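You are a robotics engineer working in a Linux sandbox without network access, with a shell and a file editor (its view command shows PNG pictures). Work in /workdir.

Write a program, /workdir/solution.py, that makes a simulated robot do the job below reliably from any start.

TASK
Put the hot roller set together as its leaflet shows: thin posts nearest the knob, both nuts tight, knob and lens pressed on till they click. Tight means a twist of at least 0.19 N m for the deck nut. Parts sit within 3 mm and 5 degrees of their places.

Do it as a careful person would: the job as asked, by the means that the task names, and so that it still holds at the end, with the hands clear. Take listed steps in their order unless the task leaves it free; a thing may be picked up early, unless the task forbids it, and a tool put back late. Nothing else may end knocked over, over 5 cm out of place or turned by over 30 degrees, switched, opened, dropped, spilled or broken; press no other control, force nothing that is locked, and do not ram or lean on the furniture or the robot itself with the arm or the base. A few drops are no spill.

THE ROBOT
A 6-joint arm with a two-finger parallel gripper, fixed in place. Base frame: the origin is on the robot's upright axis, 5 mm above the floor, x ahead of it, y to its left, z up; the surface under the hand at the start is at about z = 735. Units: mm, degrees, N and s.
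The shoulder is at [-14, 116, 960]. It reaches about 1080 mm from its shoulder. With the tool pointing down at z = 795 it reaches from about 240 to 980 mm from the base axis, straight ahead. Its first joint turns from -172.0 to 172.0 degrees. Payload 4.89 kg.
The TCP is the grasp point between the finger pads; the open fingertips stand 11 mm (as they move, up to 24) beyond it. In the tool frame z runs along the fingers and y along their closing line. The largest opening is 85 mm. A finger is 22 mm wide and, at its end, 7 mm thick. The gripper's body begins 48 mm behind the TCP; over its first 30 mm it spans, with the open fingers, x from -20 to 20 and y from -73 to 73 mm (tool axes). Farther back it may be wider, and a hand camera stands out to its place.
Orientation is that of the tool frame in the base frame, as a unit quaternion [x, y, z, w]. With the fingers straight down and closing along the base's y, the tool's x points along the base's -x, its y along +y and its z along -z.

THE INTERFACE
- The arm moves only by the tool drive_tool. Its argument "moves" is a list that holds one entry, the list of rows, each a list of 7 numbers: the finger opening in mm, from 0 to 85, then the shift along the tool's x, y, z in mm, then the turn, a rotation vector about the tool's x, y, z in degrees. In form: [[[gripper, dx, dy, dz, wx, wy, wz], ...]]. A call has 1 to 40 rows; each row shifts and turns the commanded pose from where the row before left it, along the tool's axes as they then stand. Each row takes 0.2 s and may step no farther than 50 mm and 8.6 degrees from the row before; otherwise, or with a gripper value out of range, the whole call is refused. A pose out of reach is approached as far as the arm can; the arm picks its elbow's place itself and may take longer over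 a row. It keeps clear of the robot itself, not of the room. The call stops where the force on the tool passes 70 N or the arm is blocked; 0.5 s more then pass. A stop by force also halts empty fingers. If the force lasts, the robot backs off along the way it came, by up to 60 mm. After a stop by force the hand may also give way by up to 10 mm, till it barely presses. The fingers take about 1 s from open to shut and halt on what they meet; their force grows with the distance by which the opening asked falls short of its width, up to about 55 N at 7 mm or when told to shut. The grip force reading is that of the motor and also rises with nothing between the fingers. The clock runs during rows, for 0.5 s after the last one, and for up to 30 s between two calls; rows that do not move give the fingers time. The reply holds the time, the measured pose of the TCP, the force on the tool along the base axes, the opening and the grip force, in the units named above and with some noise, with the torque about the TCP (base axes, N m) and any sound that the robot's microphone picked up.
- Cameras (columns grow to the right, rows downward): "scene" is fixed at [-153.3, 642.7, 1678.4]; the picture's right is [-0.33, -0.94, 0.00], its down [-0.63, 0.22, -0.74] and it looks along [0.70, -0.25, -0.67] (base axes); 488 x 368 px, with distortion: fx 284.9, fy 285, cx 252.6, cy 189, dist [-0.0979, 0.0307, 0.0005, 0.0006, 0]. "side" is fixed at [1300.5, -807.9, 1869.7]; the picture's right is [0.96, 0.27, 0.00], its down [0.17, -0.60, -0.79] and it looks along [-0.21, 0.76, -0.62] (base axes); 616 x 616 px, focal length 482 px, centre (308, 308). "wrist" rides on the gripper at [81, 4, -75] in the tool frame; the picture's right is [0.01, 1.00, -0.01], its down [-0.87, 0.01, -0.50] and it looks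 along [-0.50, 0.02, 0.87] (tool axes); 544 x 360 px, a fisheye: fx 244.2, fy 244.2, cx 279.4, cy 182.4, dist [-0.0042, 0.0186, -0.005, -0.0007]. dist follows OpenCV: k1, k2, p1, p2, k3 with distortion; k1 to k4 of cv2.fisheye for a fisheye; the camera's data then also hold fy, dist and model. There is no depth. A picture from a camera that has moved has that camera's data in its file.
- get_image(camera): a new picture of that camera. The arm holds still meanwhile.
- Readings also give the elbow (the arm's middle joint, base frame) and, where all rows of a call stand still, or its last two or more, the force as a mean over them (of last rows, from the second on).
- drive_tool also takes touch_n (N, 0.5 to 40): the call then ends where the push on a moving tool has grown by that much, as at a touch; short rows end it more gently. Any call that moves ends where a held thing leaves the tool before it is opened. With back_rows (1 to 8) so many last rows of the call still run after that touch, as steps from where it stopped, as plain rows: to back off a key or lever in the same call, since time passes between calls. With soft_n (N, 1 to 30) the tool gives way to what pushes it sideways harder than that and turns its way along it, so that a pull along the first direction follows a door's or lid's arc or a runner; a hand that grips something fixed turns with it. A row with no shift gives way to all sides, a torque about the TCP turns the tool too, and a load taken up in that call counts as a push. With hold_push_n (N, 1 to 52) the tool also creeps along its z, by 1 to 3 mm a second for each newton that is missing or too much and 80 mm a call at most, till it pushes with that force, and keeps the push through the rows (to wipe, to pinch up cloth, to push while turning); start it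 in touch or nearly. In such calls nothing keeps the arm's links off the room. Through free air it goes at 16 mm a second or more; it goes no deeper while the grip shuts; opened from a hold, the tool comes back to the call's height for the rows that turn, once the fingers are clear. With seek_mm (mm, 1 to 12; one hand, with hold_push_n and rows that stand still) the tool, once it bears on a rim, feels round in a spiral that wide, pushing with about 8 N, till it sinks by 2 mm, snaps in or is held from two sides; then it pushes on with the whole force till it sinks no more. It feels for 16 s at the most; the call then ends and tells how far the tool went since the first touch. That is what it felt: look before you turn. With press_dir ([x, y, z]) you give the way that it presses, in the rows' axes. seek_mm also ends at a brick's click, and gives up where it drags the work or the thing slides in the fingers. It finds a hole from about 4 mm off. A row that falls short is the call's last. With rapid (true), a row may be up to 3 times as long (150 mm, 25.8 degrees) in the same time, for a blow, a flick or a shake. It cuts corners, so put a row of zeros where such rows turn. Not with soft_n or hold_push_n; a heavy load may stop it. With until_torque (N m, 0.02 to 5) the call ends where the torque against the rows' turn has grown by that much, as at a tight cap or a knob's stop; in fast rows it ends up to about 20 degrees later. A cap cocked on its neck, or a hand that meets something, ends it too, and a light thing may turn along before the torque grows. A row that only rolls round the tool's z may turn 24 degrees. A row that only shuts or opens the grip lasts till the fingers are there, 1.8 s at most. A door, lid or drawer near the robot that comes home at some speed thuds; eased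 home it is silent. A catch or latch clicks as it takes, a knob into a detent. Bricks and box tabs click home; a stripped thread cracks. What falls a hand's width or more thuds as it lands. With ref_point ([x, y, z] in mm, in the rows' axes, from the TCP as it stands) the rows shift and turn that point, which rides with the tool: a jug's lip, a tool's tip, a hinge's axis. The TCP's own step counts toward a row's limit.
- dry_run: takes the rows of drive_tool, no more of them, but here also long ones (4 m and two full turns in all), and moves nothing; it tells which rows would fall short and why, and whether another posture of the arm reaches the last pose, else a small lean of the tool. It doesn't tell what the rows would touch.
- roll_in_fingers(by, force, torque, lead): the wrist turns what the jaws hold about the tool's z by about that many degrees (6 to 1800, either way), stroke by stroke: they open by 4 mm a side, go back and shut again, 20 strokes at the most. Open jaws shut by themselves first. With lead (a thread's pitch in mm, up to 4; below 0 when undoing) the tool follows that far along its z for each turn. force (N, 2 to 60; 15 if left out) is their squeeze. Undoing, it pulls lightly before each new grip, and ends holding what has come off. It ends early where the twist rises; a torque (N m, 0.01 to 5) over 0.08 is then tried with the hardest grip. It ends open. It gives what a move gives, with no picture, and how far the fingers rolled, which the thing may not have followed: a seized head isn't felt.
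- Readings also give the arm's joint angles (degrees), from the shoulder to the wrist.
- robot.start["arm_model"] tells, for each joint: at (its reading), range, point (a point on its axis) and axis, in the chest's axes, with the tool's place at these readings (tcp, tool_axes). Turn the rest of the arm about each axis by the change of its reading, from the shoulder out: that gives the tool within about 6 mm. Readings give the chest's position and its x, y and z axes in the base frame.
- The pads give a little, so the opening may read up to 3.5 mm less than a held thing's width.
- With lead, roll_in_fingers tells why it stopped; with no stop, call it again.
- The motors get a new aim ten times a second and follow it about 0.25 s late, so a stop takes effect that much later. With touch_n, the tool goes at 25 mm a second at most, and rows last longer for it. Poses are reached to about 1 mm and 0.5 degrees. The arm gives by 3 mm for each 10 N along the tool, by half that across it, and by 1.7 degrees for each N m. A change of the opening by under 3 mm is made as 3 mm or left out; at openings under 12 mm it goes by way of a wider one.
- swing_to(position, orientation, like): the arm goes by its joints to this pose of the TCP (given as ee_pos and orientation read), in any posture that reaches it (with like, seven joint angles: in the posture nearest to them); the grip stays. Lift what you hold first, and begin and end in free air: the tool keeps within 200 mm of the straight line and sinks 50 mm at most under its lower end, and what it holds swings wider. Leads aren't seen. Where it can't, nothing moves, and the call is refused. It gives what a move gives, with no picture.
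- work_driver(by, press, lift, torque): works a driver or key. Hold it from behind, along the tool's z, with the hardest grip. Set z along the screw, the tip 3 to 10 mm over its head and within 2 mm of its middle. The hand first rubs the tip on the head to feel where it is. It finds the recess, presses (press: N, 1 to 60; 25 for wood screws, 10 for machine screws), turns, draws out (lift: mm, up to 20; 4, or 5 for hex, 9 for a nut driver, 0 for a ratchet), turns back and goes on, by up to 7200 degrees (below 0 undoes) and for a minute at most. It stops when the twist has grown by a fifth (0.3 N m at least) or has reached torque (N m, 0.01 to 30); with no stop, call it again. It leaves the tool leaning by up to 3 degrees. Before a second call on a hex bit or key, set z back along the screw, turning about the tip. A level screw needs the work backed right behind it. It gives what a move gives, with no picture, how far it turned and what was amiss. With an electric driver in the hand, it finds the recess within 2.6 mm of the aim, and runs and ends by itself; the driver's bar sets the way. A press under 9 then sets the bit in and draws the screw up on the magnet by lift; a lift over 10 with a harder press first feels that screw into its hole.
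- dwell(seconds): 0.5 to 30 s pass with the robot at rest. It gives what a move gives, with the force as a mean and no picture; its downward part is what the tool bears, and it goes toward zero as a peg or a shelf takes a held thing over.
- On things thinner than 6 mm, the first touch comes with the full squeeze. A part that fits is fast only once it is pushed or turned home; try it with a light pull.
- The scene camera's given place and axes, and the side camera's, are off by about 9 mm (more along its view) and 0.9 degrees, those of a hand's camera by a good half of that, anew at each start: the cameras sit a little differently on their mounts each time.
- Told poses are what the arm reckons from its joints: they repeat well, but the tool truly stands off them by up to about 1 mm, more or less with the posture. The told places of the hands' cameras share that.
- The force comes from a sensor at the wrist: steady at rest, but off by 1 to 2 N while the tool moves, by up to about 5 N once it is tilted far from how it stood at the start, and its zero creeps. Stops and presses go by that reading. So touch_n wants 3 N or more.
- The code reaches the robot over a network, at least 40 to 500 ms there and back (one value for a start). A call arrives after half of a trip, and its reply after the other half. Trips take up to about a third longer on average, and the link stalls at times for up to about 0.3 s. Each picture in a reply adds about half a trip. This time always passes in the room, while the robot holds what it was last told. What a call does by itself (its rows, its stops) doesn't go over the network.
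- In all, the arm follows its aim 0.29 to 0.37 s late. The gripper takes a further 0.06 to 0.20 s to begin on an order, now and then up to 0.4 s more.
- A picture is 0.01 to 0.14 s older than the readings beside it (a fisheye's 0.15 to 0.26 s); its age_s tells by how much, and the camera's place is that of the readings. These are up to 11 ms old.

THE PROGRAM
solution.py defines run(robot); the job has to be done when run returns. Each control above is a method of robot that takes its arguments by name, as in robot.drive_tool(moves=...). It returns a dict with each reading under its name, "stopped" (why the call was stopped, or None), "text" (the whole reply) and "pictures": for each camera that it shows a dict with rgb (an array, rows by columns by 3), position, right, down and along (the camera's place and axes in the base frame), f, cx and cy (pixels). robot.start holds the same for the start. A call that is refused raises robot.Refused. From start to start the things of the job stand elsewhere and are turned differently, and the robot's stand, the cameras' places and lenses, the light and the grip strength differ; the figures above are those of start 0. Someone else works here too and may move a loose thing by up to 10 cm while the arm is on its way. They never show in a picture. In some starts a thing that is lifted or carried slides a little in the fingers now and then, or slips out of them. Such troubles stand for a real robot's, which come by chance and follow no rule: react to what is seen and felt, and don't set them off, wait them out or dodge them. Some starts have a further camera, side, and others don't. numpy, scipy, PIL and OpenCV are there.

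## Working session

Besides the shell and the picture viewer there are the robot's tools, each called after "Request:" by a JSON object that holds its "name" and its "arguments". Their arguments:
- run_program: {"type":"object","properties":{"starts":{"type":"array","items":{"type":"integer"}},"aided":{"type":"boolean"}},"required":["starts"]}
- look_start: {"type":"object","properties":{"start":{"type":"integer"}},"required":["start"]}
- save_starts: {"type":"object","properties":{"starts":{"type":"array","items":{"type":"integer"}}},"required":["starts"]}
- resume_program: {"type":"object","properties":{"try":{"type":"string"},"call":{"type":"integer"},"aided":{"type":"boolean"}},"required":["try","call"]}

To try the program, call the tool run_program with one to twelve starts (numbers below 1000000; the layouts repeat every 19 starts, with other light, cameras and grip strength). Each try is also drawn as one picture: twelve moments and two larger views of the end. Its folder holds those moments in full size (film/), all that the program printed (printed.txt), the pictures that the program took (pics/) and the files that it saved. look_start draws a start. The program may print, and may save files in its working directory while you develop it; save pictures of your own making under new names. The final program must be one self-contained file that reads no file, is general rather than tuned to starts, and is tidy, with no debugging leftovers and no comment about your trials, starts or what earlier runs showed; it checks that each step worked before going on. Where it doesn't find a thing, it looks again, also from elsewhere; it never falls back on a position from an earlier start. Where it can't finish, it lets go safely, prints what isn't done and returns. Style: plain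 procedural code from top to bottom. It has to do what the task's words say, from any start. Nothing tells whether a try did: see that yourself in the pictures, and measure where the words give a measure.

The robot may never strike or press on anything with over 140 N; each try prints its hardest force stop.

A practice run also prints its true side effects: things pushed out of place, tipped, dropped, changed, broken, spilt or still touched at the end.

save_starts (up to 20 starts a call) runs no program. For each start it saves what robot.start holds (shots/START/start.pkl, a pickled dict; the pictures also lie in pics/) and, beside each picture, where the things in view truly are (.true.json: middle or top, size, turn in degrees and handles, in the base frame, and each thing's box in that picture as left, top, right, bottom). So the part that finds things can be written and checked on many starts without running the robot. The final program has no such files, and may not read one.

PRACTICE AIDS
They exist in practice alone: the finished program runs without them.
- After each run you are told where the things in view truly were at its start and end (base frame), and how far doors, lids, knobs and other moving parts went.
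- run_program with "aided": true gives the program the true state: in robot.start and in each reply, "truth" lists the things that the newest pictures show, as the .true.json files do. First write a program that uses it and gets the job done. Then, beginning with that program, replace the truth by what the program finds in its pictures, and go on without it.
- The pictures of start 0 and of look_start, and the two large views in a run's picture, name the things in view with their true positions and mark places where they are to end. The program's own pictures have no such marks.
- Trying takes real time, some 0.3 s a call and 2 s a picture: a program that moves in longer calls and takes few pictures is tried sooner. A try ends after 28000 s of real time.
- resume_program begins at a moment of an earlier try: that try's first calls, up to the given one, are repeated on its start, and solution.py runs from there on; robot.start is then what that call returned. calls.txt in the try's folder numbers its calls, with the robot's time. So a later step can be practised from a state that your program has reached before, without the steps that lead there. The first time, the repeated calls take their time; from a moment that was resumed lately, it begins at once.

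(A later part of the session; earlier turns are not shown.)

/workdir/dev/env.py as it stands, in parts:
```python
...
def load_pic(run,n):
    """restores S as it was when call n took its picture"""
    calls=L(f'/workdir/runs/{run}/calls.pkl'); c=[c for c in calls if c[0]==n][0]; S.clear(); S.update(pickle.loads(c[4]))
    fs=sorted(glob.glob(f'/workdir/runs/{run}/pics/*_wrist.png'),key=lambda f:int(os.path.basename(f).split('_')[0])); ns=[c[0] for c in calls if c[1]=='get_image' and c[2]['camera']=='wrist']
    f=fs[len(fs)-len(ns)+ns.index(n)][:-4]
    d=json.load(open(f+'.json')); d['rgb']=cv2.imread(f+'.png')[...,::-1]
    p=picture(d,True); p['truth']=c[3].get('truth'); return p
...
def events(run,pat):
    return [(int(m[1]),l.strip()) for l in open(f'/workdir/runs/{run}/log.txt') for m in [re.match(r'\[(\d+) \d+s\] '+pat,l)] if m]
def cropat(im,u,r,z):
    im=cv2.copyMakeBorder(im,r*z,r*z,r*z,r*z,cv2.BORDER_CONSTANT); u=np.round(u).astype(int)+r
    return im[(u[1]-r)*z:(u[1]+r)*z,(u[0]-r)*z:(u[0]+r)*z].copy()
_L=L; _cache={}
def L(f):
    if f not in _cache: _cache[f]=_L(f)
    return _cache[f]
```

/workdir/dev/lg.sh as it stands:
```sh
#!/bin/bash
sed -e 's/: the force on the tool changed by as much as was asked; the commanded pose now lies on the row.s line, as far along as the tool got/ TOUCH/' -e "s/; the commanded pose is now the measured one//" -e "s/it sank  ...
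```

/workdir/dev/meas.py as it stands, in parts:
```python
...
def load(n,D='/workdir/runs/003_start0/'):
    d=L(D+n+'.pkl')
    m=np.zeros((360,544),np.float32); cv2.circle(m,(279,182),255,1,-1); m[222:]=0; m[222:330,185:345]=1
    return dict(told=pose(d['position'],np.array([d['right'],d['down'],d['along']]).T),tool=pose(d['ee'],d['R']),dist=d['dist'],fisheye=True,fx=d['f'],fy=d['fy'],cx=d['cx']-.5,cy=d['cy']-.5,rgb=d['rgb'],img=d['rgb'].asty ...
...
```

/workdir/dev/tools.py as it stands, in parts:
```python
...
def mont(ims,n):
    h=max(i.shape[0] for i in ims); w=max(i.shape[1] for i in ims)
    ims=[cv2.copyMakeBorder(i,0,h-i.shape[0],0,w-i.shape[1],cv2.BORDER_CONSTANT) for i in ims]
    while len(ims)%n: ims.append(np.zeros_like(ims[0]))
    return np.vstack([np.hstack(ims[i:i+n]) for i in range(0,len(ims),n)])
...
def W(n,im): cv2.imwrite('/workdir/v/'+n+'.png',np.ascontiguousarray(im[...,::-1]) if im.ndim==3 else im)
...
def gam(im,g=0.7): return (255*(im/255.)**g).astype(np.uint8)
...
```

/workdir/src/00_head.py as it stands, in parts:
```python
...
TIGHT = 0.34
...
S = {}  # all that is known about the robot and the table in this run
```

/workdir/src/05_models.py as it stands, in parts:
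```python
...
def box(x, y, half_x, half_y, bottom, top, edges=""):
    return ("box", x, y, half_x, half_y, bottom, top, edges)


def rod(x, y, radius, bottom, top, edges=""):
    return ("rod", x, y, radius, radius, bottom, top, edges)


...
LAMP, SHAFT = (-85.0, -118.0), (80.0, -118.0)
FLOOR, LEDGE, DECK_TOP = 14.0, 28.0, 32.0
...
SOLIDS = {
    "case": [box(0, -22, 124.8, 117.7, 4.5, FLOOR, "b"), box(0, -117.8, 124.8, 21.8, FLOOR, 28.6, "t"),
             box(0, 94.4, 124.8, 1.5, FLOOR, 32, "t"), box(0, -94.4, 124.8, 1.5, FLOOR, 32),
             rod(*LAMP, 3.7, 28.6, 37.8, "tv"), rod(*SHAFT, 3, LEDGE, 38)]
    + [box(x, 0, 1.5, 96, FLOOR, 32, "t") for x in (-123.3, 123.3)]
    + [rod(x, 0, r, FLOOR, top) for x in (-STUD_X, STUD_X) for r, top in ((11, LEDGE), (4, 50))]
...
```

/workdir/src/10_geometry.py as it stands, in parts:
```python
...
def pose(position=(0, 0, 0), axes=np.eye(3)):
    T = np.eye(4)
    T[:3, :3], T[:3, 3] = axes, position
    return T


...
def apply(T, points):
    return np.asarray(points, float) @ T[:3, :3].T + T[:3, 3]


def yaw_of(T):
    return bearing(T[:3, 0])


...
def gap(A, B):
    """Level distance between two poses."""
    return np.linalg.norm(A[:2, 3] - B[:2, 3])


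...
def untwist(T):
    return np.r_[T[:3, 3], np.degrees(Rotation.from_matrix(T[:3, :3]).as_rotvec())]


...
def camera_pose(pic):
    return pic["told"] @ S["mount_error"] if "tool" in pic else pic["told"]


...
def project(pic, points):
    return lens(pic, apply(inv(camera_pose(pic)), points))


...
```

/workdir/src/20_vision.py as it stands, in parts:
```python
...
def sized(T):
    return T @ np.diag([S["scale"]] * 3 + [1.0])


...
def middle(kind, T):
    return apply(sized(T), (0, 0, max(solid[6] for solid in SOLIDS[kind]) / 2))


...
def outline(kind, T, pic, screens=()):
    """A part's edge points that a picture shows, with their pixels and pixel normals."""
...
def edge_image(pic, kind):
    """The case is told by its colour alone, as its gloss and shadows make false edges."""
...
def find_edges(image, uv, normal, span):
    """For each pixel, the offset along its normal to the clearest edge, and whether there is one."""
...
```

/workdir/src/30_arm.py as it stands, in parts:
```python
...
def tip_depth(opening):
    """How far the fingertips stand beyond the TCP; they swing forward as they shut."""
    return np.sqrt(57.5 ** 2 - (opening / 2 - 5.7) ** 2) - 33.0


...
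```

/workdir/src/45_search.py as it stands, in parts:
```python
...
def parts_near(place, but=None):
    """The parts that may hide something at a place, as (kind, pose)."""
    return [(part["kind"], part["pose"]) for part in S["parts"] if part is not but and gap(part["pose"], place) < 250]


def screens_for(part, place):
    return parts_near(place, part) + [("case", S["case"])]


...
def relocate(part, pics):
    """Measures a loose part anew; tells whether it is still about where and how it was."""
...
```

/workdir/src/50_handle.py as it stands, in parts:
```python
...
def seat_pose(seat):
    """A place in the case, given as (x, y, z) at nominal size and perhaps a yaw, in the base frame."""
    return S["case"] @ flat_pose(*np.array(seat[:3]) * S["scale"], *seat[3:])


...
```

```bash
cd /workdir && cat > dev/seeks.py <<'E'
exec(open('/workdir/dev/env.py').read())
for d in sorted(glob.glob(f'/workdir/runs/{sys.argv[1]}_start*'),key=lambda d:int(d.split('start')[1])):
    calls=L(d+'/calls.pkl'); st=None
    for i,c in enumerate(calls):
        if c[4]: st=pickle.loads(c[4]); tr=c[3].get('truth')
        if 'seek_mm' in c[2]:
            T=lambda r: pose(r['ee_pos'],Rotation.from_quat(r['orientation']).as_matrix())
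            j=i-1
            while 'touch_n' not in calls[j][2]: j-=1
            A,B=T(calls[j][3]),T(c[3]); e=''
            if tr:
                t=tr['things'] if isinstance(tr,dict) else tr; t=[x for x in t if x['name']=='roller case']
                if t: e=(A[:3,:3].T@(apply(st['case'],np.array((0,-22,25))*st['scale'])-t[0]['centre']))[:2].round(1)
            F=A[:3,:3].T@np.array(c[3].get('mean force',c[3]['contact_force']))
            if len(sys.argv)<3 or np.abs(e).max()<2: print(d.split('start')[1],c[0],st['held']['kind'][:8],(inv(A)@B)[:3,3].round(1),'F',F[:2].round(1),'case',e,'SANK' if 'sank' in c[3]['text'] else '',c[3].get('heard') or '')
E
python3 dev/seeks.py 013 g; python3 dev/seeks.py 012 g
```

```text
20 119 nut [ 2.5  1.8 12.1] F [ 1.2 -0.8] case [-1.2  0.3] SANK 
20 198 nut [ 0.4  3.4 11.1] F [ 1.2 -1. ] case [-1.3  0.8]  
20 763 knob [3.6 2.9 3.9] F [ 1.3 -0. ] case [-0.3  0.6]  
20 851 knob [2.4 2.5 6.7] F [-1.3 -1.1] case [-0.6  0.5]  
21 183 nut [0.1 0.2 9.4] F [2.6 0.7] case [-0.9 -0.8] SANK 
24 479 lens [ 3.7 -0.7  7.4] F [ 0.6 -0.1] case [0.2 0.2] SANK snap
24 549 knob [ 3.1 -0.4  7.1] F [0.9 0.8] case [0.2 0. ] SANK 
27 350 medium r [ 0.8 -1.5 40.1] F [-0.2  0. ] case [-1.2  0.1]  
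27 422 lens [-2.6 -0.1  0.7] F [-0.8 -0. ] case [-1.3 -0.7]  
28 39 thin hea [ 1.6 -0.1  4.9] F [0.2 0.2] case [-0.6  0.3] SANK 
28 76 thick he [-0.1 -1.   5.4] F [-1.1 -0.3] case [-0.9  0.7] SANK 
28 212 nut [0.8 0.1 8.7] F [ 2.2 -0.4] case [-0.7 -0.3] SANK 
28 404 small ro [-1.1  1.2 40.3] F [0.1 0.1] case [-0.2 -0.7] SANK 
28 441 small ro [ 1.1 -0.6 40.3] F [-0.2 -0.3] case [-0.2 -0.6] SANK 
28 461 lens [3.9 2.  6. ] F [ 0.8 -1.2] case [-0.6 -0.3] SANK 
28 517 knob [4.8 0.2 6.9] F [ 0.7 -1.2] case [-0.6 -0.3] SANK 
29 502 lens [2.1 0.1 5.2] F [0.1 0.7] case [-0.3  0.1] SANK snap
29 522 knob [1.1 0.  5.9] F [2.3 1.4] case [-0.4  0.5] SANK 
30 39 thin hea [0.1 0.8 5. ] F [2.1 0.8] case [-0.6  1.2] SANK 
30 366 small ro [ 1.4 -0.3 39.4] F [2.2 1.1] case [-0.8  1.1] SANK 
30 374 small ro [ 2.5 -0.2 39.5] F [2.1 0.7] case [-0.6  1. ] SANK 
30 382 small ro [ 4.3 -1.1 40. ] F [2.7 0.8] case [-0.6  1. ] SANK 
30 436 lens [-0.8 -3.1  1.6] F [-0.2  0.8] case [-1.1  0.8] SANK 
30 511 lens [-1.6  1.3  5.3] F [0.2 1. ] case [-0.8  0.9] SANK 
30 661 knob [ 4.  -1.4  5.6] F [0.2 1. ] case [-0.7  1.4] SANK 
17 148 knob [ 1.7 -0.7  8.9] F [ 1.3 -0.4] case [0.  0.7] SANK snap
17 283 nut [ 0.2  0.4 -0. ] F [0.9 0.7] case [0.1 0.3] SANK 
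17 291 nut [ 0.3  0.3 -0. ] F [0.9 0.9] case [-1.2 -0.3] SANK 
17 299 nut [-0.4  0.5  8.4] F [-0.7  1.7] case [-0.6  0.2] SANK 
17 331 nut [3.5 2.8 8.6] F [ 0.5 -0.2] case [-1.8 -1.5] SANK 
17 379 nut [3.6 2.8 8.9] F [ 0.6 -0.8] case [-1.9 -1.9] SANK 
17 427 nut [2.  2.1 8.8] F [ 0.3 -0.7] case [-1.4 -1.5] SANK 
17 523 nut [0.4 0.4 7.1] F [-0.3 -0.4] case [-0.2  0.6] SANK 
17 531 nut [ 0.7 -2.5  7.2] F [ 1.3 -1.2] case [-0.5  0.2] SANK 
17 539 nut [0.6 0.4 7.7] F [-1.2 -2.6] case [-0.6  0.9] SANK 
17 571 nut [0.1 0.3 0.1] F [ 0.6 -0.8] case [-0.7 -0.3] SANK 
17 579 nut [-0.2 -0.1  0. ] F [1.1 0.2] case [-0.8 -0.5] SANK 
17 587 nut [ 1.3  1.5 -0. ] F [ 0.3 -0.8] case [-0.8 -0.1] SANK 
17 619 nut [2.8 2.7 8.6] F [-0.1 -0.7] case [-1.6 -1.3] SANK 
```

```bash
cd /workdir && sed -i "s/c\[3\].get('heard') or '')/c[3].get('heard') or '','dt',round(c[3]['clock']-calls[i-1][3]['clock'],1),'yaw',round(wrap(yaw_of(A)-yaw_of(st['case']))),'lean',round(180-tilt_of(A)))/" dev/seeks.py && python3 dev/seeks.py 013 | grep -E "lens|knob|nut"
```

```text
19 447 lens [ 2.  -2.5  6. ] F [-0.9  0.6] case [-4.9  3. ] SANK  dt 7.9 yaw -120 lean 1
20 119 nut [ 2.5  1.8 12.1] F [ 1.2 -0.8] case [-1.2  0.3] SANK  dt 4.9 yaw -120 lean 1
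20 198 nut [ 0.4  3.4 11.1] F [ 1.2 -1. ] case [-1.3  0.8]   dt 17.9 yaw -120 lean 1
20 458 knob [-2.9  1.5  0.8] F [ 1.  -0.1] case [-5.7  2.3]   dt 17.1 yaw -105 lean 1
20 495 knob [ 2.3 -1.3  0.8] F [ 0.1 -0.4] case [-4.6  4.4]   dt 17.1 yaw -120 lean 4
20 504 knob [-3.5  0.9  0.3] F [-0.2 -0.1] case [-7.8  5.7]   dt 17.3 yaw -120 lean 4
20 513 knob [-1.7  0.2  0.6] F [0.3 0.3] case [-7.   5.3]   dt 17.2 yaw -120 lean 5
20 553 knob [-1.7 -2.   0.3] F [0.8 0.1] case [-6.   2.4]   dt 17.4 yaw -105 lean 1
20 562 knob [-2. -2.  0.] F [0.8 0. ] case [-8.1  3.1]   dt 17.2 yaw -105 lean 1
20 571 knob [-2.9  1.5  0.7] F [0.4 0. ] case [-8.   3.2]   dt 16.9 yaw -105 lean 2
20 647 knob [-2.3 -0.1  0.7] F [ 1.2 -0. ] case [-5.6  2. ]   dt 17.1 yaw -105 lean 1
20 684 knob [-1.9 -2.2  0.2] F [1.7 0. ] case [-5.9  2. ]   dt 17.2 yaw -105 lean 1
20 763 knob [3.6 2.9 3.9] F [ 1.3 -0. ] case [-0.3  0.6]   dt 17.3 yaw -105 lean 7
20 772 knob [ 3.3 -0.2  2.7] F [0.4 0.6] case [ 3.4 -2.1]   dt 17.3 yaw -106 lean 8
20 851 knob [2.4 2.5 6.7] F [-1.3 -1.1] case [-0.6  0.5]   dt 17.5 yaw -120 lean 26
21 183 nut [0.1 0.2 9.4] F [2.6 0.7] case [-0.9 -0.8] SANK  dt 2.8 yaw -15 lean 0
22 429 knob [-1.6  1.5  4.5] F [-0.3 -0.5] case [-5.7  1.6] SANK  dt 9.8 yaw -105 lean 0
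22 464 knob [ 6.3 -3.2  6.4] F [ 0.3 -0.1] case [-5.6  1.6] SANK  dt 13.8 yaw -105 lean 2
24 479 lens [ 3.7 -0.7  7.4] F [ 0.6 -0.1] case [0.2 0.2] SANK snap dt 4.7 yaw -105 lean 0
24 549 knob [ 3.1 -0.4  7.1] F [0.9 0.8] case [0.2 0. ] SANK  dt 4.3 yaw -105 lean 0
27 422 lens [-2.6 -0.1  0.7] F [-0.8 -0. ] case [-1.3 -0.7]   dt 17.4 yaw -90 lean 4
27 431 lens [5.2 0.  5.7] F [-0.7 -0.2] case [-6.4 -0.9] SANK  dt 7.5 yaw -90 lean 5
27 461 knob [-0.3 -2.9  0.2] F [-0.4  0.2] case [-5.5  1.5]   dt 17.6 yaw -105 lean 1
27 470 knob [-2.8  0.7  0.4] F [-0.4  0.4] case [-7.8  1.9]   dt 17.6 yaw -105 lean 0
27 479 knob [-2.3  2.   0.8] F [-0.7  0.2] case [-7.5  1.9]   dt 17.6 yaw -105 lean 1
28 212 nut [0.8 0.1 8.7] F [ 2.2 -0.4] case [-0.7 -0.3] SANK  dt 5.8 yaw -15 lean 1
28 461 lens [3.9 2.  6. ] F [ 0.8 -1.2] case [-0.6 -0.3] SANK  dt 6.9 yaw -74 lean 0
28 517 knob [4.8 0.2 6.9] F [ 0.7 -1.2] case [-0.6 -0.3] SANK  dt 5.9 yaw -76 lean 2
29 200 nut [ 2.1 -2.3  9.5] F [ 0.9 -0.5] case [-0.5  2.1] SANK  dt 4.5 yaw -60 lean 0
29 438 lens [-3.1 -0.7  7.9] F [-0.2 -0.3] case [-5.9 -1.5] SANK  dt 6.2 yaw -75 lean 2
29 502 lens [2.1 0.1 5.2] F [0.1 0.7] case [-0.3  0.1] SANK snap dt 2.6 yaw -89 lean 15
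29 522 knob [1.1 0.  5.9] F [2.3 1.4] case [-0.4  0.5] SANK  dt 5.1 yaw -90 lean 1
30 436 lens [-0.8 -3.1  1.6] F [-0.2  0.8] case [-1.1  0.8] SANK  dt 7.8 yaw -75 lean 0
30 444 lens [6.6 1.4 4.5] F [-1.7  0.4] case [-5.6 -0.2] SANK  dt 6.7 yaw -75 lean 20
30 511 lens [-1.6  1.3  5.3] F [0.2 1. ] case [-0.8  0.9] SANK  dt 14.2 yaw -74 lean 1
30 661 knob [ 4.  -1.4  5.6] F [0.2 1. ] case [-0.7  1.4] SANK  dt 7.7 yaw -90 lean 1
```

```bash
cd /workdir && python3 - <<'E'
s=open('dev/seeks.py').read()
s=s.replace("            j=i-1\n","            j=i-1; st['case']=pickle.loads(next(k[4] for k in calls[i:] if k[4]))['case']\n")
open('dev/seeks.py','w').write(s)
E
python3 dev/seeks.py 013 | grep -E "SANK|nut"
```

```text
19 447 lens [ 2.  -2.5  6. ] F [-0.9  0.6] case [-3.5  2.5] SANK  dt 7.9 yaw -120 lean 1
20 119 nut [ 2.5  1.8 12.1] F [ 1.2 -0.8] case [-2.  -0.4] SANK  dt 4.9 yaw -120 lean 1
20 198 nut [ 0.4  3.4 11.1] F [ 1.2 -1. ] case [-1.3  0.8]   dt 17.9 yaw -120 lean 1
21 183 nut [0.1 0.2 9.4] F [2.6 0.7] case [-1.  -0.9] SANK  dt 2.8 yaw -15 lean 0
22 429 knob [-1.6  1.5  4.5] F [-0.3 -0.5] case [-8.4  2.3] SANK  dt 9.8 yaw -105 lean 0
22 464 knob [ 6.3 -3.2  6.4] F [ 0.3 -0.1] case [-7.9  2.2] SANK  dt 13.8 yaw -105 lean 2
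24 479 lens [ 3.7 -0.7  7.4] F [ 0.6 -0.1] case [-1.9  0.5] SANK snap dt 4.7 yaw -105 lean 0
24 549 knob [ 3.1 -0.4  7.1] F [0.9 0.8] case [-2.5 -0.3] SANK  dt 4.3 yaw -105 lean 0
24 577 lid [ 6.8 -3.8  3.3] F [ 1.9 -0.7] case [-6.   1.6] SANK  dt 8.2 yaw -104 lean 9
27 431 lens [5.2 0.  5.7] F [-0.7 -0.2] case [-6.1 -1. ] SANK  dt 7.5 yaw -90 lean 5
28 39 thin hea [ 1.6 -0.1  4.9] F [0.2 0.2] case [-0.6  0.2] SANK  dt 8.5 yaw -91 lean 0
28 76 thick he [-0.1 -1.   5.4] F [-1.1 -0.3] case [-0.5  0.9] SANK  dt 7.0 yaw -90 lean 0
28 212 nut [0.8 0.1 8.7] F [ 2.2 -0.4] case [-1.  -0.4] SANK  dt 5.8 yaw -15 lean 1
28 404 small ro [-1.1  1.2 40.3] F [0.1 0.1] case [-0.  -0.8] SANK  dt 7.2 yaw -30 lean 0
28 441 small ro [ 1.1 -0.6 40.3] F [-0.2 -0.3] case [-0.1 -0.5] SANK  dt 10.8 yaw -45 lean 1
28 461 lens [3.9 2.  6. ] F [ 0.8 -1.2] case [-5.  -1.8] SANK  dt 6.9 yaw -74 lean 0
28 517 knob [4.8 0.2 6.9] F [ 0.7 -1.2] case [-5.1 -1.5] SANK  dt 5.9 yaw -75 lean 2
29 200 nut [ 2.1 -2.3  9.5] F [ 0.9 -0.5] case [-0.9  2.6] SANK  dt 4.5 yaw -60 lean 0
29 438 lens [-3.1 -0.7  7.9] F [-0.2 -0.3] case [-7.5 -1.8] SANK  dt 6.2 yaw -75 lean 2
29 502 lens [2.1 0.1 5.2] F [0.1 0.7] case [-0.   0.1] SANK snap dt 2.6 yaw -89 lean 15
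29 522 knob [1.1 0.  5.9] F [2.3 1.4] case [-0.5  0.6] SANK  dt 5.1 yaw -90 lean 1
30 39 thin hea [0.1 0.8 5. ] F [2.1 0.8] case [-1.6  1.2] SANK  dt 8.4 yaw -90 lean 1
30 295 large ro [ 2.2  0.8 39.9] F [-0.   0.6] case [-2.2  0.7] SANK  dt 11.0 yaw -30 lean 1
30 366 small ro [ 1.4 -0.3 39.4] F [2.2 1.1] case [-0.6  1. ] SANK  dt 5.0 yaw -90 lean 2
30 374 small ro [ 2.5 -0.2 39.5] F [2.1 0.7] case [-0.6  1. ] SANK  dt 7.0 yaw -90 lean 2
30 382 small ro [ 4.3 -1.1 40. ] F [2.7 0.8] case [-0.8  1.1] SANK  dt 8.0 yaw -90 lean 1
30 436 lens [-0.8 -3.1  1.6] F [-0.2  0.8] case [-5.8 -0.2] SANK  dt 7.8 yaw -75 lean 0
30 444 lens [6.6 1.4 4.5] F [-1.7  0.4] case [-5.6 -0.2] SANK  dt 6.7 yaw -75 lean 20
30 511 lens [-1.6  1.3  5.3] F [0.2 1. ] case [-5.6 -0.3] SANK  dt 14.2 yaw -75 lean 1
30 661 knob [ 4.  -1.4  5.6] F [0.2 1. ] case [-5.5  1.3] SANK  dt 7.7 yaw -90 lean 1
30 689 lid [ 7.7 -0.9  3.1] F [1.7 1.4] case [-5.   0.9] SANK  dt 10.1 yaw -90 lean 9
```

```bash
cd /workdir && cat > dev/casebench.py <<'E'
exec(open('/workdir/dev/env.py').read())
def things(tr): return (tr['things'] if isinstance(tr,dict) else tr) or []
def bench(runs):
    out=[]
    for run in runs:
        calls=L(f'/workdir/runs/{run}/calls.pkl'); ev=dict(events(run,'(held|INSPECT) '))
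        anchor=None; first=None
        for c in calls:
            if not c[4] or c[0] not in ev: continue
            p=load_pic(run,c[0]); t=[x for x in things(p['truth']) if x['name']=='roller case']
            if anchor is None: anchor=S['case']
            if not t or gap(p['tool'],anchor)>190: continue
            key=(tuple(t[0]['centre']),t[0]['yaw'])
            first=first or key
            if key!=first: break
            if S['held'] is not None: S['held']['pose']=p['tool']@S['in_hand']
            S['case']=anchor
            for q in S['parts']:
                if q['seat'] is not None:
                    yaw=round((yaw_of(q['pose'])-yaw_of(anchor))/90)*90
                    q['pose']=seat_pose((*q['seat'][:3],yaw))
            out.append((run,c[0],ev[c[0]].split('] ')[1][:14],p,dict(S)))
    return out
if __name__=='__main__':
    B=bench([f'013_start{s}' for s in (19,20,21,22,24,27,28,29,30)])
    pickle.dump(B,open('/tmp/casebench.pkl','wb'))
    for r in sorted({b[0] for b in B}): bb=[b for b in B if b[0]==r]; print(r,len(bb),bb[-1][1:3])
E
python3 dev/casebench.py; grep -h calibrated runs/013_start*/log.txt | cut -c1-200; nproc; free -g | head -2
```

```text
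013_start19 19 (201, 'held nut 0.5 [')
013_start20 15 (123, 'INSPECT nut 0.')
013_start21 14 (104, 'held nut 0.62 ')
013_start22 65 (493, 'INSPECT lid 0.')
013_start24 15 (129, 'INSPECT nut 0.')
013_start27 37 (345, 'held medium ro')
013_start28 2 (34, 'held thin heat')
013_start29 15 (120, 'INSPECT nut 0.')
013_start30 57 (474, 'INSPECT lens 0')
[23 55s] calibrated 5 0.819 0.974 735.461 [-0.87 -0.21  0.6  -0.44  0.49  0.16] ERR[0.76 0.31 0.82] 0.4 truetilt 0
[23 44s] calibrated 5 0.716 1.056 743.03 [-0.38 -0.03 -0.82 -0.38  0.21 -0.56] ERR[-0.12  1.19  0.42] 0.5 truetilt 0
[23 46s] calibrated 5 0.798 0.999 734.175 [ 3.45 -1.36 -6.09  0.01 -0.08  0.03] ERR[0.65 0.91 1.15] -0.5 truetilt 0
[23 42s] calibrated 5 0.773 1.027 741.695 [-5.32 -0.71 -2.8   0.23  0.22 -0.2 ] ERR[ 0.22 -0.23 -0.64] -0.1 truetilt 0
[23 42s] calibrated 5 0.836 0.938 747.321 [-0.55  1.9   3.82  0.23 -0.18 -0.54] ERR[-0.46  0.26  0.77] -0.5 truetilt 0
[23 51s] calibrated 5 0.823 0.94 738.139 [ 3.11 -0.91  0.75  0.27 -0.37  0.48] ERR[ 0.98 -0.38  0.65] -0.0 truetilt 0
[23 45s] calibrated 5 0.797 0.939 742.441 [  5.77  -0.27 -11.08  -0.05  -0.34  -0.49] ERR[ 0.03 -0.86 -0.1 ] 0.4 truetilt 0
[23 43s] calibrated 5 0.8 0.956 733.77 [ 0.13  2.58 -3.96  0.19  0.01  0.39] ERR[ 0.06 -0.58 -0.34] 0.3 truetilt 0
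[23 44s] calibrated 5 0.803 0.925 746.305 [-4.52 -4.33 -4.64  0.31  0.44 -0.33] ERR[-0.06  1.04  0.42] -0.2 truetilt 0
2
               total        used        free      shared  buff/cache   available
Mem:               3           0           2           0           0           3
```

```bash
cd /workdir && cat > dev/casemoves.py <<'E'
exec(open('/workdir/dev/env.py').read())
for d in sorted(glob.glob(f'/workdir/runs/{sys.argv[1]}_start*')):
    run=d.split('/')[-1]; calls=_L(d+'/calls.pkl'); last=None; out=[]; ev=events(run,'(plan|TIGHT) ')
    for c in calls:
        tr=c[3].get('truth')
        if not tr or not c[4]: continue
        t=[x for x in (tr['things'] if isinstance(tr,dict) else tr) if x['name']=='roller case']
        if not t: continue
        k=np.array([*t[0]['centre'][:2],t[0]['yaw']]).astype(int)
        if last is not None and (k!=last).any(): out.append(f"{c[0]}{[e for e in ev if e[0]<=c[0]][-1][1].split('] ')[1].replace('plan ','')[:4]}{k-last}".replace('  ',' '))
        last=k
    print(run,' '.join(out[:9]))
E
python3 dev/casemoves.py 013; bash dev/lg.sh 013_start19 | sed -n '/arc/,/TIGHT/p' | tail -12 | cut -c1-220
```

```text
013_start19 209nut [1 0 0] 451lens[0 0 1] 692lens[-12 -4  4]
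013_start20 182nut [ 0 -1 0] 203nut [0 4 0] 262larg[ 1 2 -2] 434lens[1 0 0] 767knob[2 4 0] 856knob[ 3 2 -1]
013_start21 110nut [ 0 0 -1] 167nut [-1 1 1] 242larg[ 0 -1 -1] 451lens[0 1 0] 464lens[-2 9 5] 469lens[16 10 1] 570lens[-2 10 5] 575lens[-2 5 -2] 656lens[ 1 -1 0]
013_start22 
013_start24 212nut [-1 0 0] 507lens[-10 -1  3] 509lens[-4 -7 1]
013_start27 355smal[-2 0 0] 445knob[1 0 0]
013_start28 43medi[-1 0 0] 216nut [1 0 0]
013_start29 184nut [0 0 1] 269larg[-1 -1 -1]
013_start30 502lens[ 0 -1 0]
[235 644s] > {'until_torque': 0.12} F [0.7, 0.0, -2.1] M [-0.01, 0.06, -0.04] open 26.0 
[238 654s] > {'until_torque': 0.12} F [0.0, -0.1, 0.2] M [0.02, 0.01, 0.02] open 26.5 
[241 662s] > {'until_torque': 0.12} F [0.5, 0.1, 0.5] M [-0.05, 0.06, 0.01] open 26.5 
[244 670s] > {'until_torque': 0.12} F [0.6, 0.0, 0.6] M [0.02, 0.17, 0.0] open 26.0 
[247 682s] > {'until_torque': 0.12} F [0.3, -0.2, 0.3] M [0.02, 0.05, -0.03] open 25.6 
[250 695s] > {'until_torque': 0.12} F [0.8, -0.4, 0.3] M [0.03, 0.08, -0.01] open 25.6 
[253 706s] > {'until_torque': 0.12} F [1.1, 0.3, 0.5] M [-0.06, 0.08, -0.01] open 26.0 
[256 717s] > {'until_torque': 0.12} F [0.4, 0.0, -0.1] M [-0.01, 0.08, 0.01] open 26.5 
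[259 728s] > {'until_torque': 0.12} F [0.6, -0.2, -0.1] M [0.03, 0.08, 0.0] open 26.5 
[262 738s] > {'until_torque': 0.12} F [0.9, 0.3, 0.5] M [-0.05, 0.15, 0.0] open 26.0 
[265 748s] > {'until_torque': 0.12} F [0.6, -0.4, 0.9] M [0.05, 0.26, -0.15] open 25.6 stopped in row 20: the torque grew by the amount asked
[274 763s] TIGHT 0.36 -1.845
```

```bash
cd /workdir && cat > /tmp/a.py <<'E'
exec(open('/workdir/dev/env.py').read())
import collections
B=pickle.load(open('/tmp/casebench.pkl','rb'))
SOLIDS['case'][:4]=[box(0, -22, 124.8, 117.7, 4.5, FLOOR, "b"), box(0, -117.8, 124.8, 21.8, FLOOR, 28.6, "tc"),
             box(0, 94.4, 124.8, 1.5, FLOOR, 32, "tc"), box(0, -94.4, 124.8, 1.5, FLOOR, 32)]
SOLIDS['case'][6:8]=[box(x, 0, 1.5, 96, FLOOR, 32, "tc") for x in (-123.3, 123.3)]
SOLIDS['case'][5]=rod(*SHAFT, 3, LEDGE, 38,'tv')
SOLIDS['deck'][0]=box(0, 0, 119.2, 90.1, 0, 4, "btc")
R=collections.defaultdict(list)
for run,n,tag,p,st in B:
    S.clear(); S.update(st)
    items=[(None,'case',S['case'])]+[(q,q['kind'],q['pose']) for q in S['parts'] if q['seat'] is not None and q['kind']=='deck']
    for q,kind,T in items:
        pts,uv,nr=outline(kind,T,p,screens_for(q,T) if q else parts_near(T))
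        if not len(pts): continue
        o,good=find_edges(edge_image(p,kind),uv,nr,3)
        eye=apply(inv(sized(T)),camera_pose(p)[:3,3])
        G=collections.defaultdict(list)
        for i,(x,y,z) in enumerate(pts):
            hx,hy=(124.8,None) if kind=='case' else (119.2,90.1)
            if abs(abs(x)-hx)<.01: out=np.array([np.sign(x),0,0]); name='side'
            elif kind=='case' and y<-139: out=np.array([0,-1,0]); name='front'
            elif kind=='case' and y>95.5: out=np.array([0,1,0]); name='back'
            elif kind=='case' and abs(y+96)<.01: out=np.array([0,1,0]); name='ledgerear'
            elif kind=='deck' and abs(abs(y)-hy)<.01: out=np.array([0,np.sign(y),0]); name='long'
            else: continue
            if kind=='case' and 17<z<18: continue
            e=eye-pts[i]; ang=np.degrees(np.arctan2(e@out,e[2]))
            g=(project(p,apply(sized(T),pts[i]+out))-uv[i])@nr[i]
            G[(kind,name,round(z,1),int(np.clip(ang//12,-1,2)))].append((o[i]/g,good[i]))
        for k,v in G.items():
            v=np.array(v)
            if len(v)>8 and v[:,1].any(): R[k].append((np.median(v[v[:,1]>0,0]),v[:,1].mean()))
    for k in list(p):
        if isinstance(k,tuple) or k=='maps': del p[k]
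for k in sorted(R):
    v=np.array(R[k]); print(k,len(v),np.percentile(v[:,0],[10,50,90]).round(2),v[:,1].mean().round(2))
E
python3 /tmp/a.py | sed 's/np.float64//'
```

```text
('case', 'back', (32.0), -1) 177 [-0.57  0.    0.49] 1.0
('case', 'front', (4.5), 0) 19 [-0.57  0.    0.33] 1.0
('case', 'front', (4.5), 1) 15 [-0.56 -0.23  0.26] 1.0
('case', 'front', (4.5), 2) 1 [-0.45 -0.45 -0.45] 1.0
('case', 'front', (28.6), -1) 159 [-0.61 -0.24  0.25] 1.0
('case', 'front', (28.6), 0) 19 [0.24 0.51 0.98] 1.0
('case', 'front', (28.6), 1) 12 [0.46 0.84 1.19] 1.0
('case', 'front', (28.6), 2) 4 [0.61 0.73 0.83] 0.98
('case', 'ledgerear', (28.6), -1) 66 [-1.9   0.45  0.9 ] 0.92
('case', 'ledgerear', (28.6), 0) 34 [-0.35  0.    0.39] 0.73
('case', 'side', (4.5), 0) 12 [-2.16 -1.52 -0.26] 0.99
('case', 'side', (4.5), 1) 6 [-0.29  0.01  0.37] 1.0
('case', 'side', (4.5), 2) 1 [-0.55 -0.55 -0.55] 1.0
('case', 'side', (28.6), -1) 197 [-1.24 -0.79 -0.39] 1.0
('case', 'side', (28.6), 0) 10 [-0.24  0.24  0.64] 1.0
('case', 'side', (28.6), 1) 6 [0.2  0.55 0.82] 1.0
('case', 'side', (28.6), 2) 2 [0.92 0.93 0.93] 1.0
('case', 'side', (32.0), -1) 219 [-0.22  0.    0.38] 1.0
('case', 'side', (32.0), 0) 11 [0.14 0.22 0.69] 1.0
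('case', 'side', (32.0), 1) 6 [0.1  0.35 0.89] 1.0
('case', 'side', (32.0), 2) 2 [0.53 0.61 0.7 ] 1.0
('deck', 'long', (0.0), 0) 9 [-0.83 -0.53  0.7 ] 1.0
('deck', 'long', (0.0), 1) 15 [-0.83 -0.25  0.  ] 1.0
('deck', 'long', (4.0), -1) 126 [-0.26  0.24  0.99] 1.0
('deck', 'long', (4.0), 0) 9 [0.   0.22 0.69] 1.0
('deck', 'long', (4.0), 1) 15 [0.09 0.82 1.02] 1.0
('deck', 'long', (4.0), 2) 16 [-0.28  0.13  1.17] 1.0
('deck', 'side', (0.0), 0) 10 [-0.34  0.12  0.56] 1.0
('deck', 'side', (0.0), 1) 3 [-0.59 -0.41 -0.25] 1.0
('deck', 'side', (4.0), -1) 132 [-0.59  0.32  1.08] 1.0
('deck', 'side', (4.0), 0) 10 [-0.08  0.5   0.85] 1.0
('deck', 'side', (4.0), 1) 5 [0.52 0.69 0.79] 1.0
('deck', 'side', (4.0), 2) 3 [0.2  0.99 1.02] 1.0
```

```bash
cd /workdir && cat > /tmp/a.py <<'E'
exec(open('/workdir/dev/env.py').read())
ims=[]
for k in ('lens','knob','nut'):
  for s in (20,22,24,28,29,30):
    run=f'013_start{s}'
    ev=events(run,'held '+k)
    n=ev[1][0]; p=load_pic(run,n); T=p['tool']@S['in_hand']
    z=5 if k=='lens' else 3
    im=cv2.resize(gam(p['rgb']),None,fx=z,fy=z,interpolation=cv2.INTER_CUBIC)
    for u in (outline(k,T,p)[1]+.5)*z-.5: cv2.circle(im,(int(round(u[0])),int(round(u[1]))),1,(255,255,0),-1)
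    ims.append(cropat(im,project(p,middle(k,T)),150//z,z)); print(k,s,untwist(S['in_hand'])[:3],S['opening'],tip_depth(S['width']).round(1))
W('a',mont(ims,6))
E
python3 /tmp/a.py; for k in lens knob nut; do grep -h -A1 "gripped" runs/013_start*/log.txt | grep "held $k" | head -12 | cut -c1-90; done
```

```text
lens 20 [ 1.47  0.27 28.09] 16.8 24.4
lens 22 [ 3.05 -0.49 29.15] 16.3 24.5
lens 24 [ 1.79  0.11 26.81] 15.2 24.5
lens 28 [ 0.36  0.16 27.76] 14.9 24.5
lens 29 [ 1.62 -0.23 28.22] 15.2 24.5
lens 30 [ 1.93  0.16 27.15] 14.7 24.5
knob 20 [-0.15  0.25 28.05] 27.2 24.0
knob 22 [ 0.2  -0.16 27.52] 26.6 24.0
knob 24 [-0.11  0.17 27.61] 24.1 24.2
knob 28 [-0.04 -0.09 27.63] 24.0 24.2
knob 29 [ 0.17  0.14 27.64] 24.9 24.1
knob 30 [ 1.14  0.04 27.1 ] 23.4 24.2
nut 20 [-0.48  0.22 27.87] 27.6 23.9
nut 22 [-0.6  -0.46 27.56] 27.8 23.9
nut 24 [ 0.67  0.03 27.98] 24.8 24.1
nut 28 [ 0.03  0.16 28.06] 24.8 24.1
nut 29 [ 0.16 -0.19 28.14] 25.5 24.0
nut 30 [-0.5   0.16 27.82] 24.8 24.1
[438 1157s] held lens 0.77 [ 0.66 -0.19  0.15  0.    0.58  0.01] tilt 0.66  0.77
[422 918s] held lens 0.72 [ 1.36  0.02  0.82 -0.    0.4  -0.01] tilt 0.37  0.72
[402 907s] held lens 0.71 [ 1.65  0.04  1.31 -0.    0.1   0.01] tilt 0.13  0.71
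[464 1038s] held lens 0.79 [ 1.21  0.22  1.72 -0.01 19.7   0.05] tilt 20.09  0.68
[570 1269s] held lens 0.82 [-1.05  0.09  5.31 -0.01 16.15  0.02] tilt 16.39  0.69
[395 810s] held lens 0.62 [ 2.38 -0.02  1.26  0.    0.96  0.02] tilt 1.12  0.62
[470 930s] held lens 0.84 [ 1.88 -0.03 -0.47 -0.    0.42 -0.01] tilt 0.64  0.84
[507 1015s] held lens 0.73 [-1.31 -0.02  0.68 -0.01 20.01  0.03] tilt 20.65  0.58
[413 988s] held lens 0.8 [ 1.43 -0.09  0.42 -0.    4.14 -0.02] tilt 4.0  0.73
[452 1014s] held lens 0.64 [ 0.64  0.13  0.61 -0.    0.02 -0.01] tilt 0.15  0.64
[429 940s] held lens 0.67 [ 1.3   0.35  0.59 -0.01  0.62  0.02] tilt 0.69  0.67
[493 1080s] held lens 0.72 [-0.15 -0.27  0.12  0.   -0.05  0.02] tilt 2.54  0.72
[449 969s] held knob 0.62 [ 0.49 -0.14  0.29 -0.   -0.94  0.  ] tilt 0.92  0.62
[486 1054s] held knob 0.7 [-0.15  0.15 -0.09  0.    4.18 -0.02] tilt 4.21  0.5
[544 1200s] held knob 0.71 [ 0.38  0.29  0.01  0.01 -0.86  0.02] tilt 0.82  0.71
[602 1347s] held knob 0.73 [ 0.45  0.26 -0.02  0.   -1.21 -0.  ] tilt 1.25  0.73
[638 1422s] held knob 0.72 [ 0.56 -0.36  0.27 -0.01 -1.14  0.01] tilt 1.17  0.72
[675 1506s] held knob 0.69 [ 0.33  0.37 -0.08  0.   -0.89 -0.  ] tilt 1.16  0.69
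[720 1609s] held knob 0.71 [ 0.01 -0.01 -0.08  0.   -0.72  0.  ] tilt 0.8  0.71
[754 1673s] held knob 0.62 [  7.94   0.12  -3.27   0.01 -16.72  -0.01] tilt 17.26  0.54
[808 1801s] held knob 0.69 [-7.77 -0.14  6.86  0.   -0.52  0.14] tilt 1.66  0.62
[842 1864s] held knob 0.48 [ 0.27  0.19 -0.63  0.01  0.26 -0.28] tilt 32.22  0.48
[420 857s] held knob 0.67 [ 0.17 -0.26  0.01 -0.01 -0.67 -0.01] tilt 0.55  0.67
[455 929s] held knob 0.75 [ 0.2  -0.19  0.03  0.   -1.   -0.  ] tilt 0.82  0.75
[110 299s] held nut 0.6 [ 0.23 -0.26  0.05  0.   -0.77  0.01] tilt 0.83 ERR[-0.45 -0.2   0
[197 542s] held nut 0.73 [-0.08 -0.05 -0.51 -0.   -0.09 -0.  ] tilt 0.02 ERR[-250.27  145.
[110 242s] held nut 0.79 [-0.22 -0.3  -0.41 -0.01  0.32  0.02] tilt 0.29 ERR[ 70.39  59.67
[189 430s] held nut 0.82 [-0.2  -0.01 -0.42 -0.    0.12 -0.  ] tilt 0.07 ERR[ 0.18 -0.23  
[100 232s] held nut 0.67 [-0.16  0.57 -0.04  0.    0.   -0.03] tilt 0.16 ERR[ 20.19 -92.33
[174 415s] held nut 0.75 [ 0.11  0.17 -0.16 -0.   -0.02  0.01] tilt 0.18 ERR[-0.32  0.17  
[98 208s] held nut 0.6 [-0.13 -0.74 -0.04 -0.   -0.54  0.03] tilt 0.3 ERR[255.73 -45.71 11
[168 369s] held nut 0.76 [ 0.   -0.04 -0.37  0.   -0.31  0.  ] tilt 0.16 ERR[-0.48 -0.5   
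[98 208s] held nut 0.83 [ 5.15  0.33 -5.85 -0.01  5.75  0.2 ] tilt 5.67 ERR[-3.97 -5.09  6
[119 259s] held nut 0.81 [ 1.31  0.12 -1.51  0.    2.47  0.03] tilt 2.35 ERR[-1.49 -1.47  
[219 460s] held nut 0.76 [ 0.25  0.46 -0.06  0.    0.35 -0.  ] tilt 0.36 ERR[-220.07  145.
[102 253s] held nut 0.83 [ 0.51  0.12  0.    0.   -0.4  -0.01] tilt 0.45 ERR[ 68.15 -29.08
```

View /workdir/v/a.png

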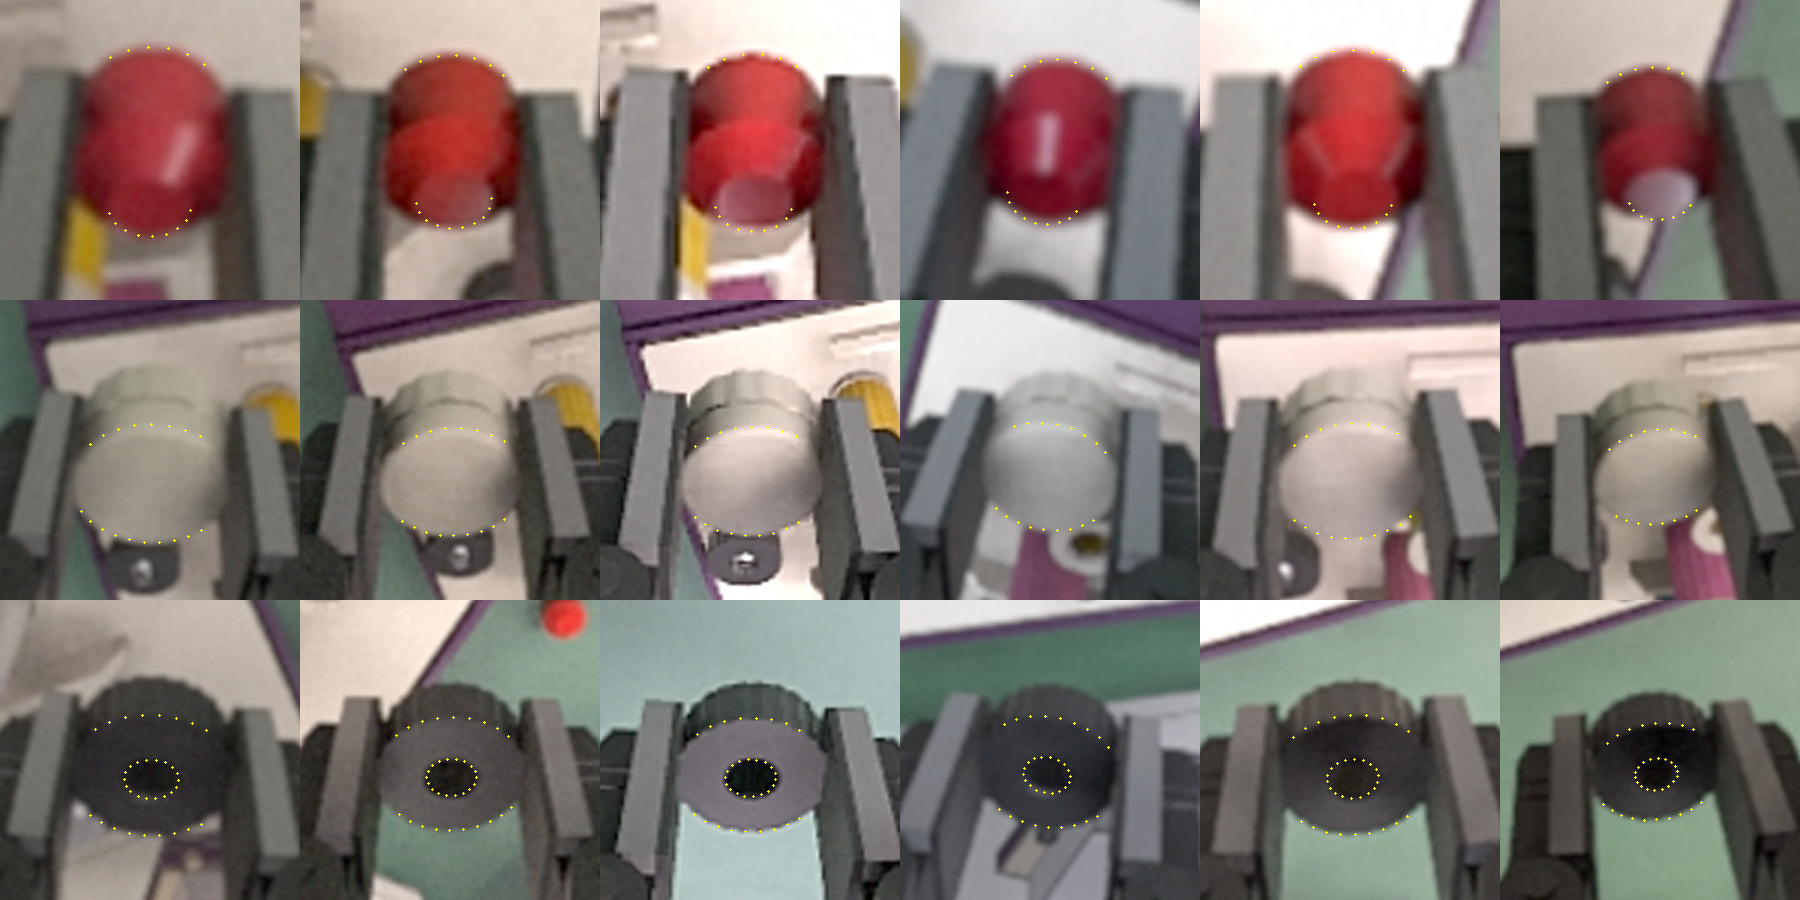

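```bash
cd /workdir && cat > /tmp/a.py <<'E'
exec(open('/workdir/dev/env.py').read())
ims=[]
for k in ('lens',):
  for s in (20,22,24,28,29,30):
    run=f'013_start{s}'
    ev=events(run,'relocate '+k); print(ev[0][1][:90]); g=[e for e in events(run,'gripped') if e[0]>ev[0][0]][0]; print(g[1][:90])
    n=ev[0][0]; p=load_pic(run,n); q=[q for q in S['parts'] if q['kind']==k][0]; lg=log; log=lambda *a:0; relocate(q,[p]); log=lg; T=q['pose']
    z=8
    im=cv2.resize(gam(p['rgb']),None,fx=z,fy=z,interpolation=cv2.INTER_CUBIC)
    for u in (outline(k,T,p)[1]+.5)*z-.5: cv2.circle(im,(int(round(u[0])),int(round(u[1]))),1,(255,255,0),-1)
    ims.append(cropat(im,project(p,middle(k,T)),150//z,z))
W('a',mont(ims,6))
E
python3 /tmp/a.py
```

```text
[417 908s] relocate lens 0.73 0.49 [ 2.83 -0.24  0.    0.    0.    0.  ]
[420 915s] gripped 16.8 16.468 [ 0.   -0.18  0.34  0.14 -0.08 -0.02]
[390 801s] relocate lens 0.75 0.47 [-0.28  2.78  0.    0.    0.    0.  ]
[393 808s] gripped 16.3 16.014 [-0.46  0.32 -0.37 -0.32 -0.04  0.05]
[465 921s] relocate lens 0.68 0.57 [1.09 1.77 0.   0.   0.   0.  ]
[468 928s] gripped 15.2 14.634 [ 0.19 -0.19  0.01 -0.1  -0.06  0.1 ]
[447 1004s] relocate lens 0.83 0.5 [ 0.68 -0.54  0.    0.    0.    0.  ]
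[450 1011s] gripped 14.9 14.641 [ 0.21 -0.12  0.13 -0.19  0.17 -0.45]
[424 930s] relocate lens 0.73 0.56 [0.65 1.36 0.   0.   0.   0.  ]
[427 938s] gripped 15.2 14.908 [-0.2   0.57 -0.29  0.    0.    0.44]
[422 930s] relocate lens 0.72 0.6 [0.82 1.51 0.   0.   0.   0.  ]
[425 938s] gripped 14.7 14.423 [ 0.09 -0.21  0.06  0.11 -0.2  -0.  ]
```

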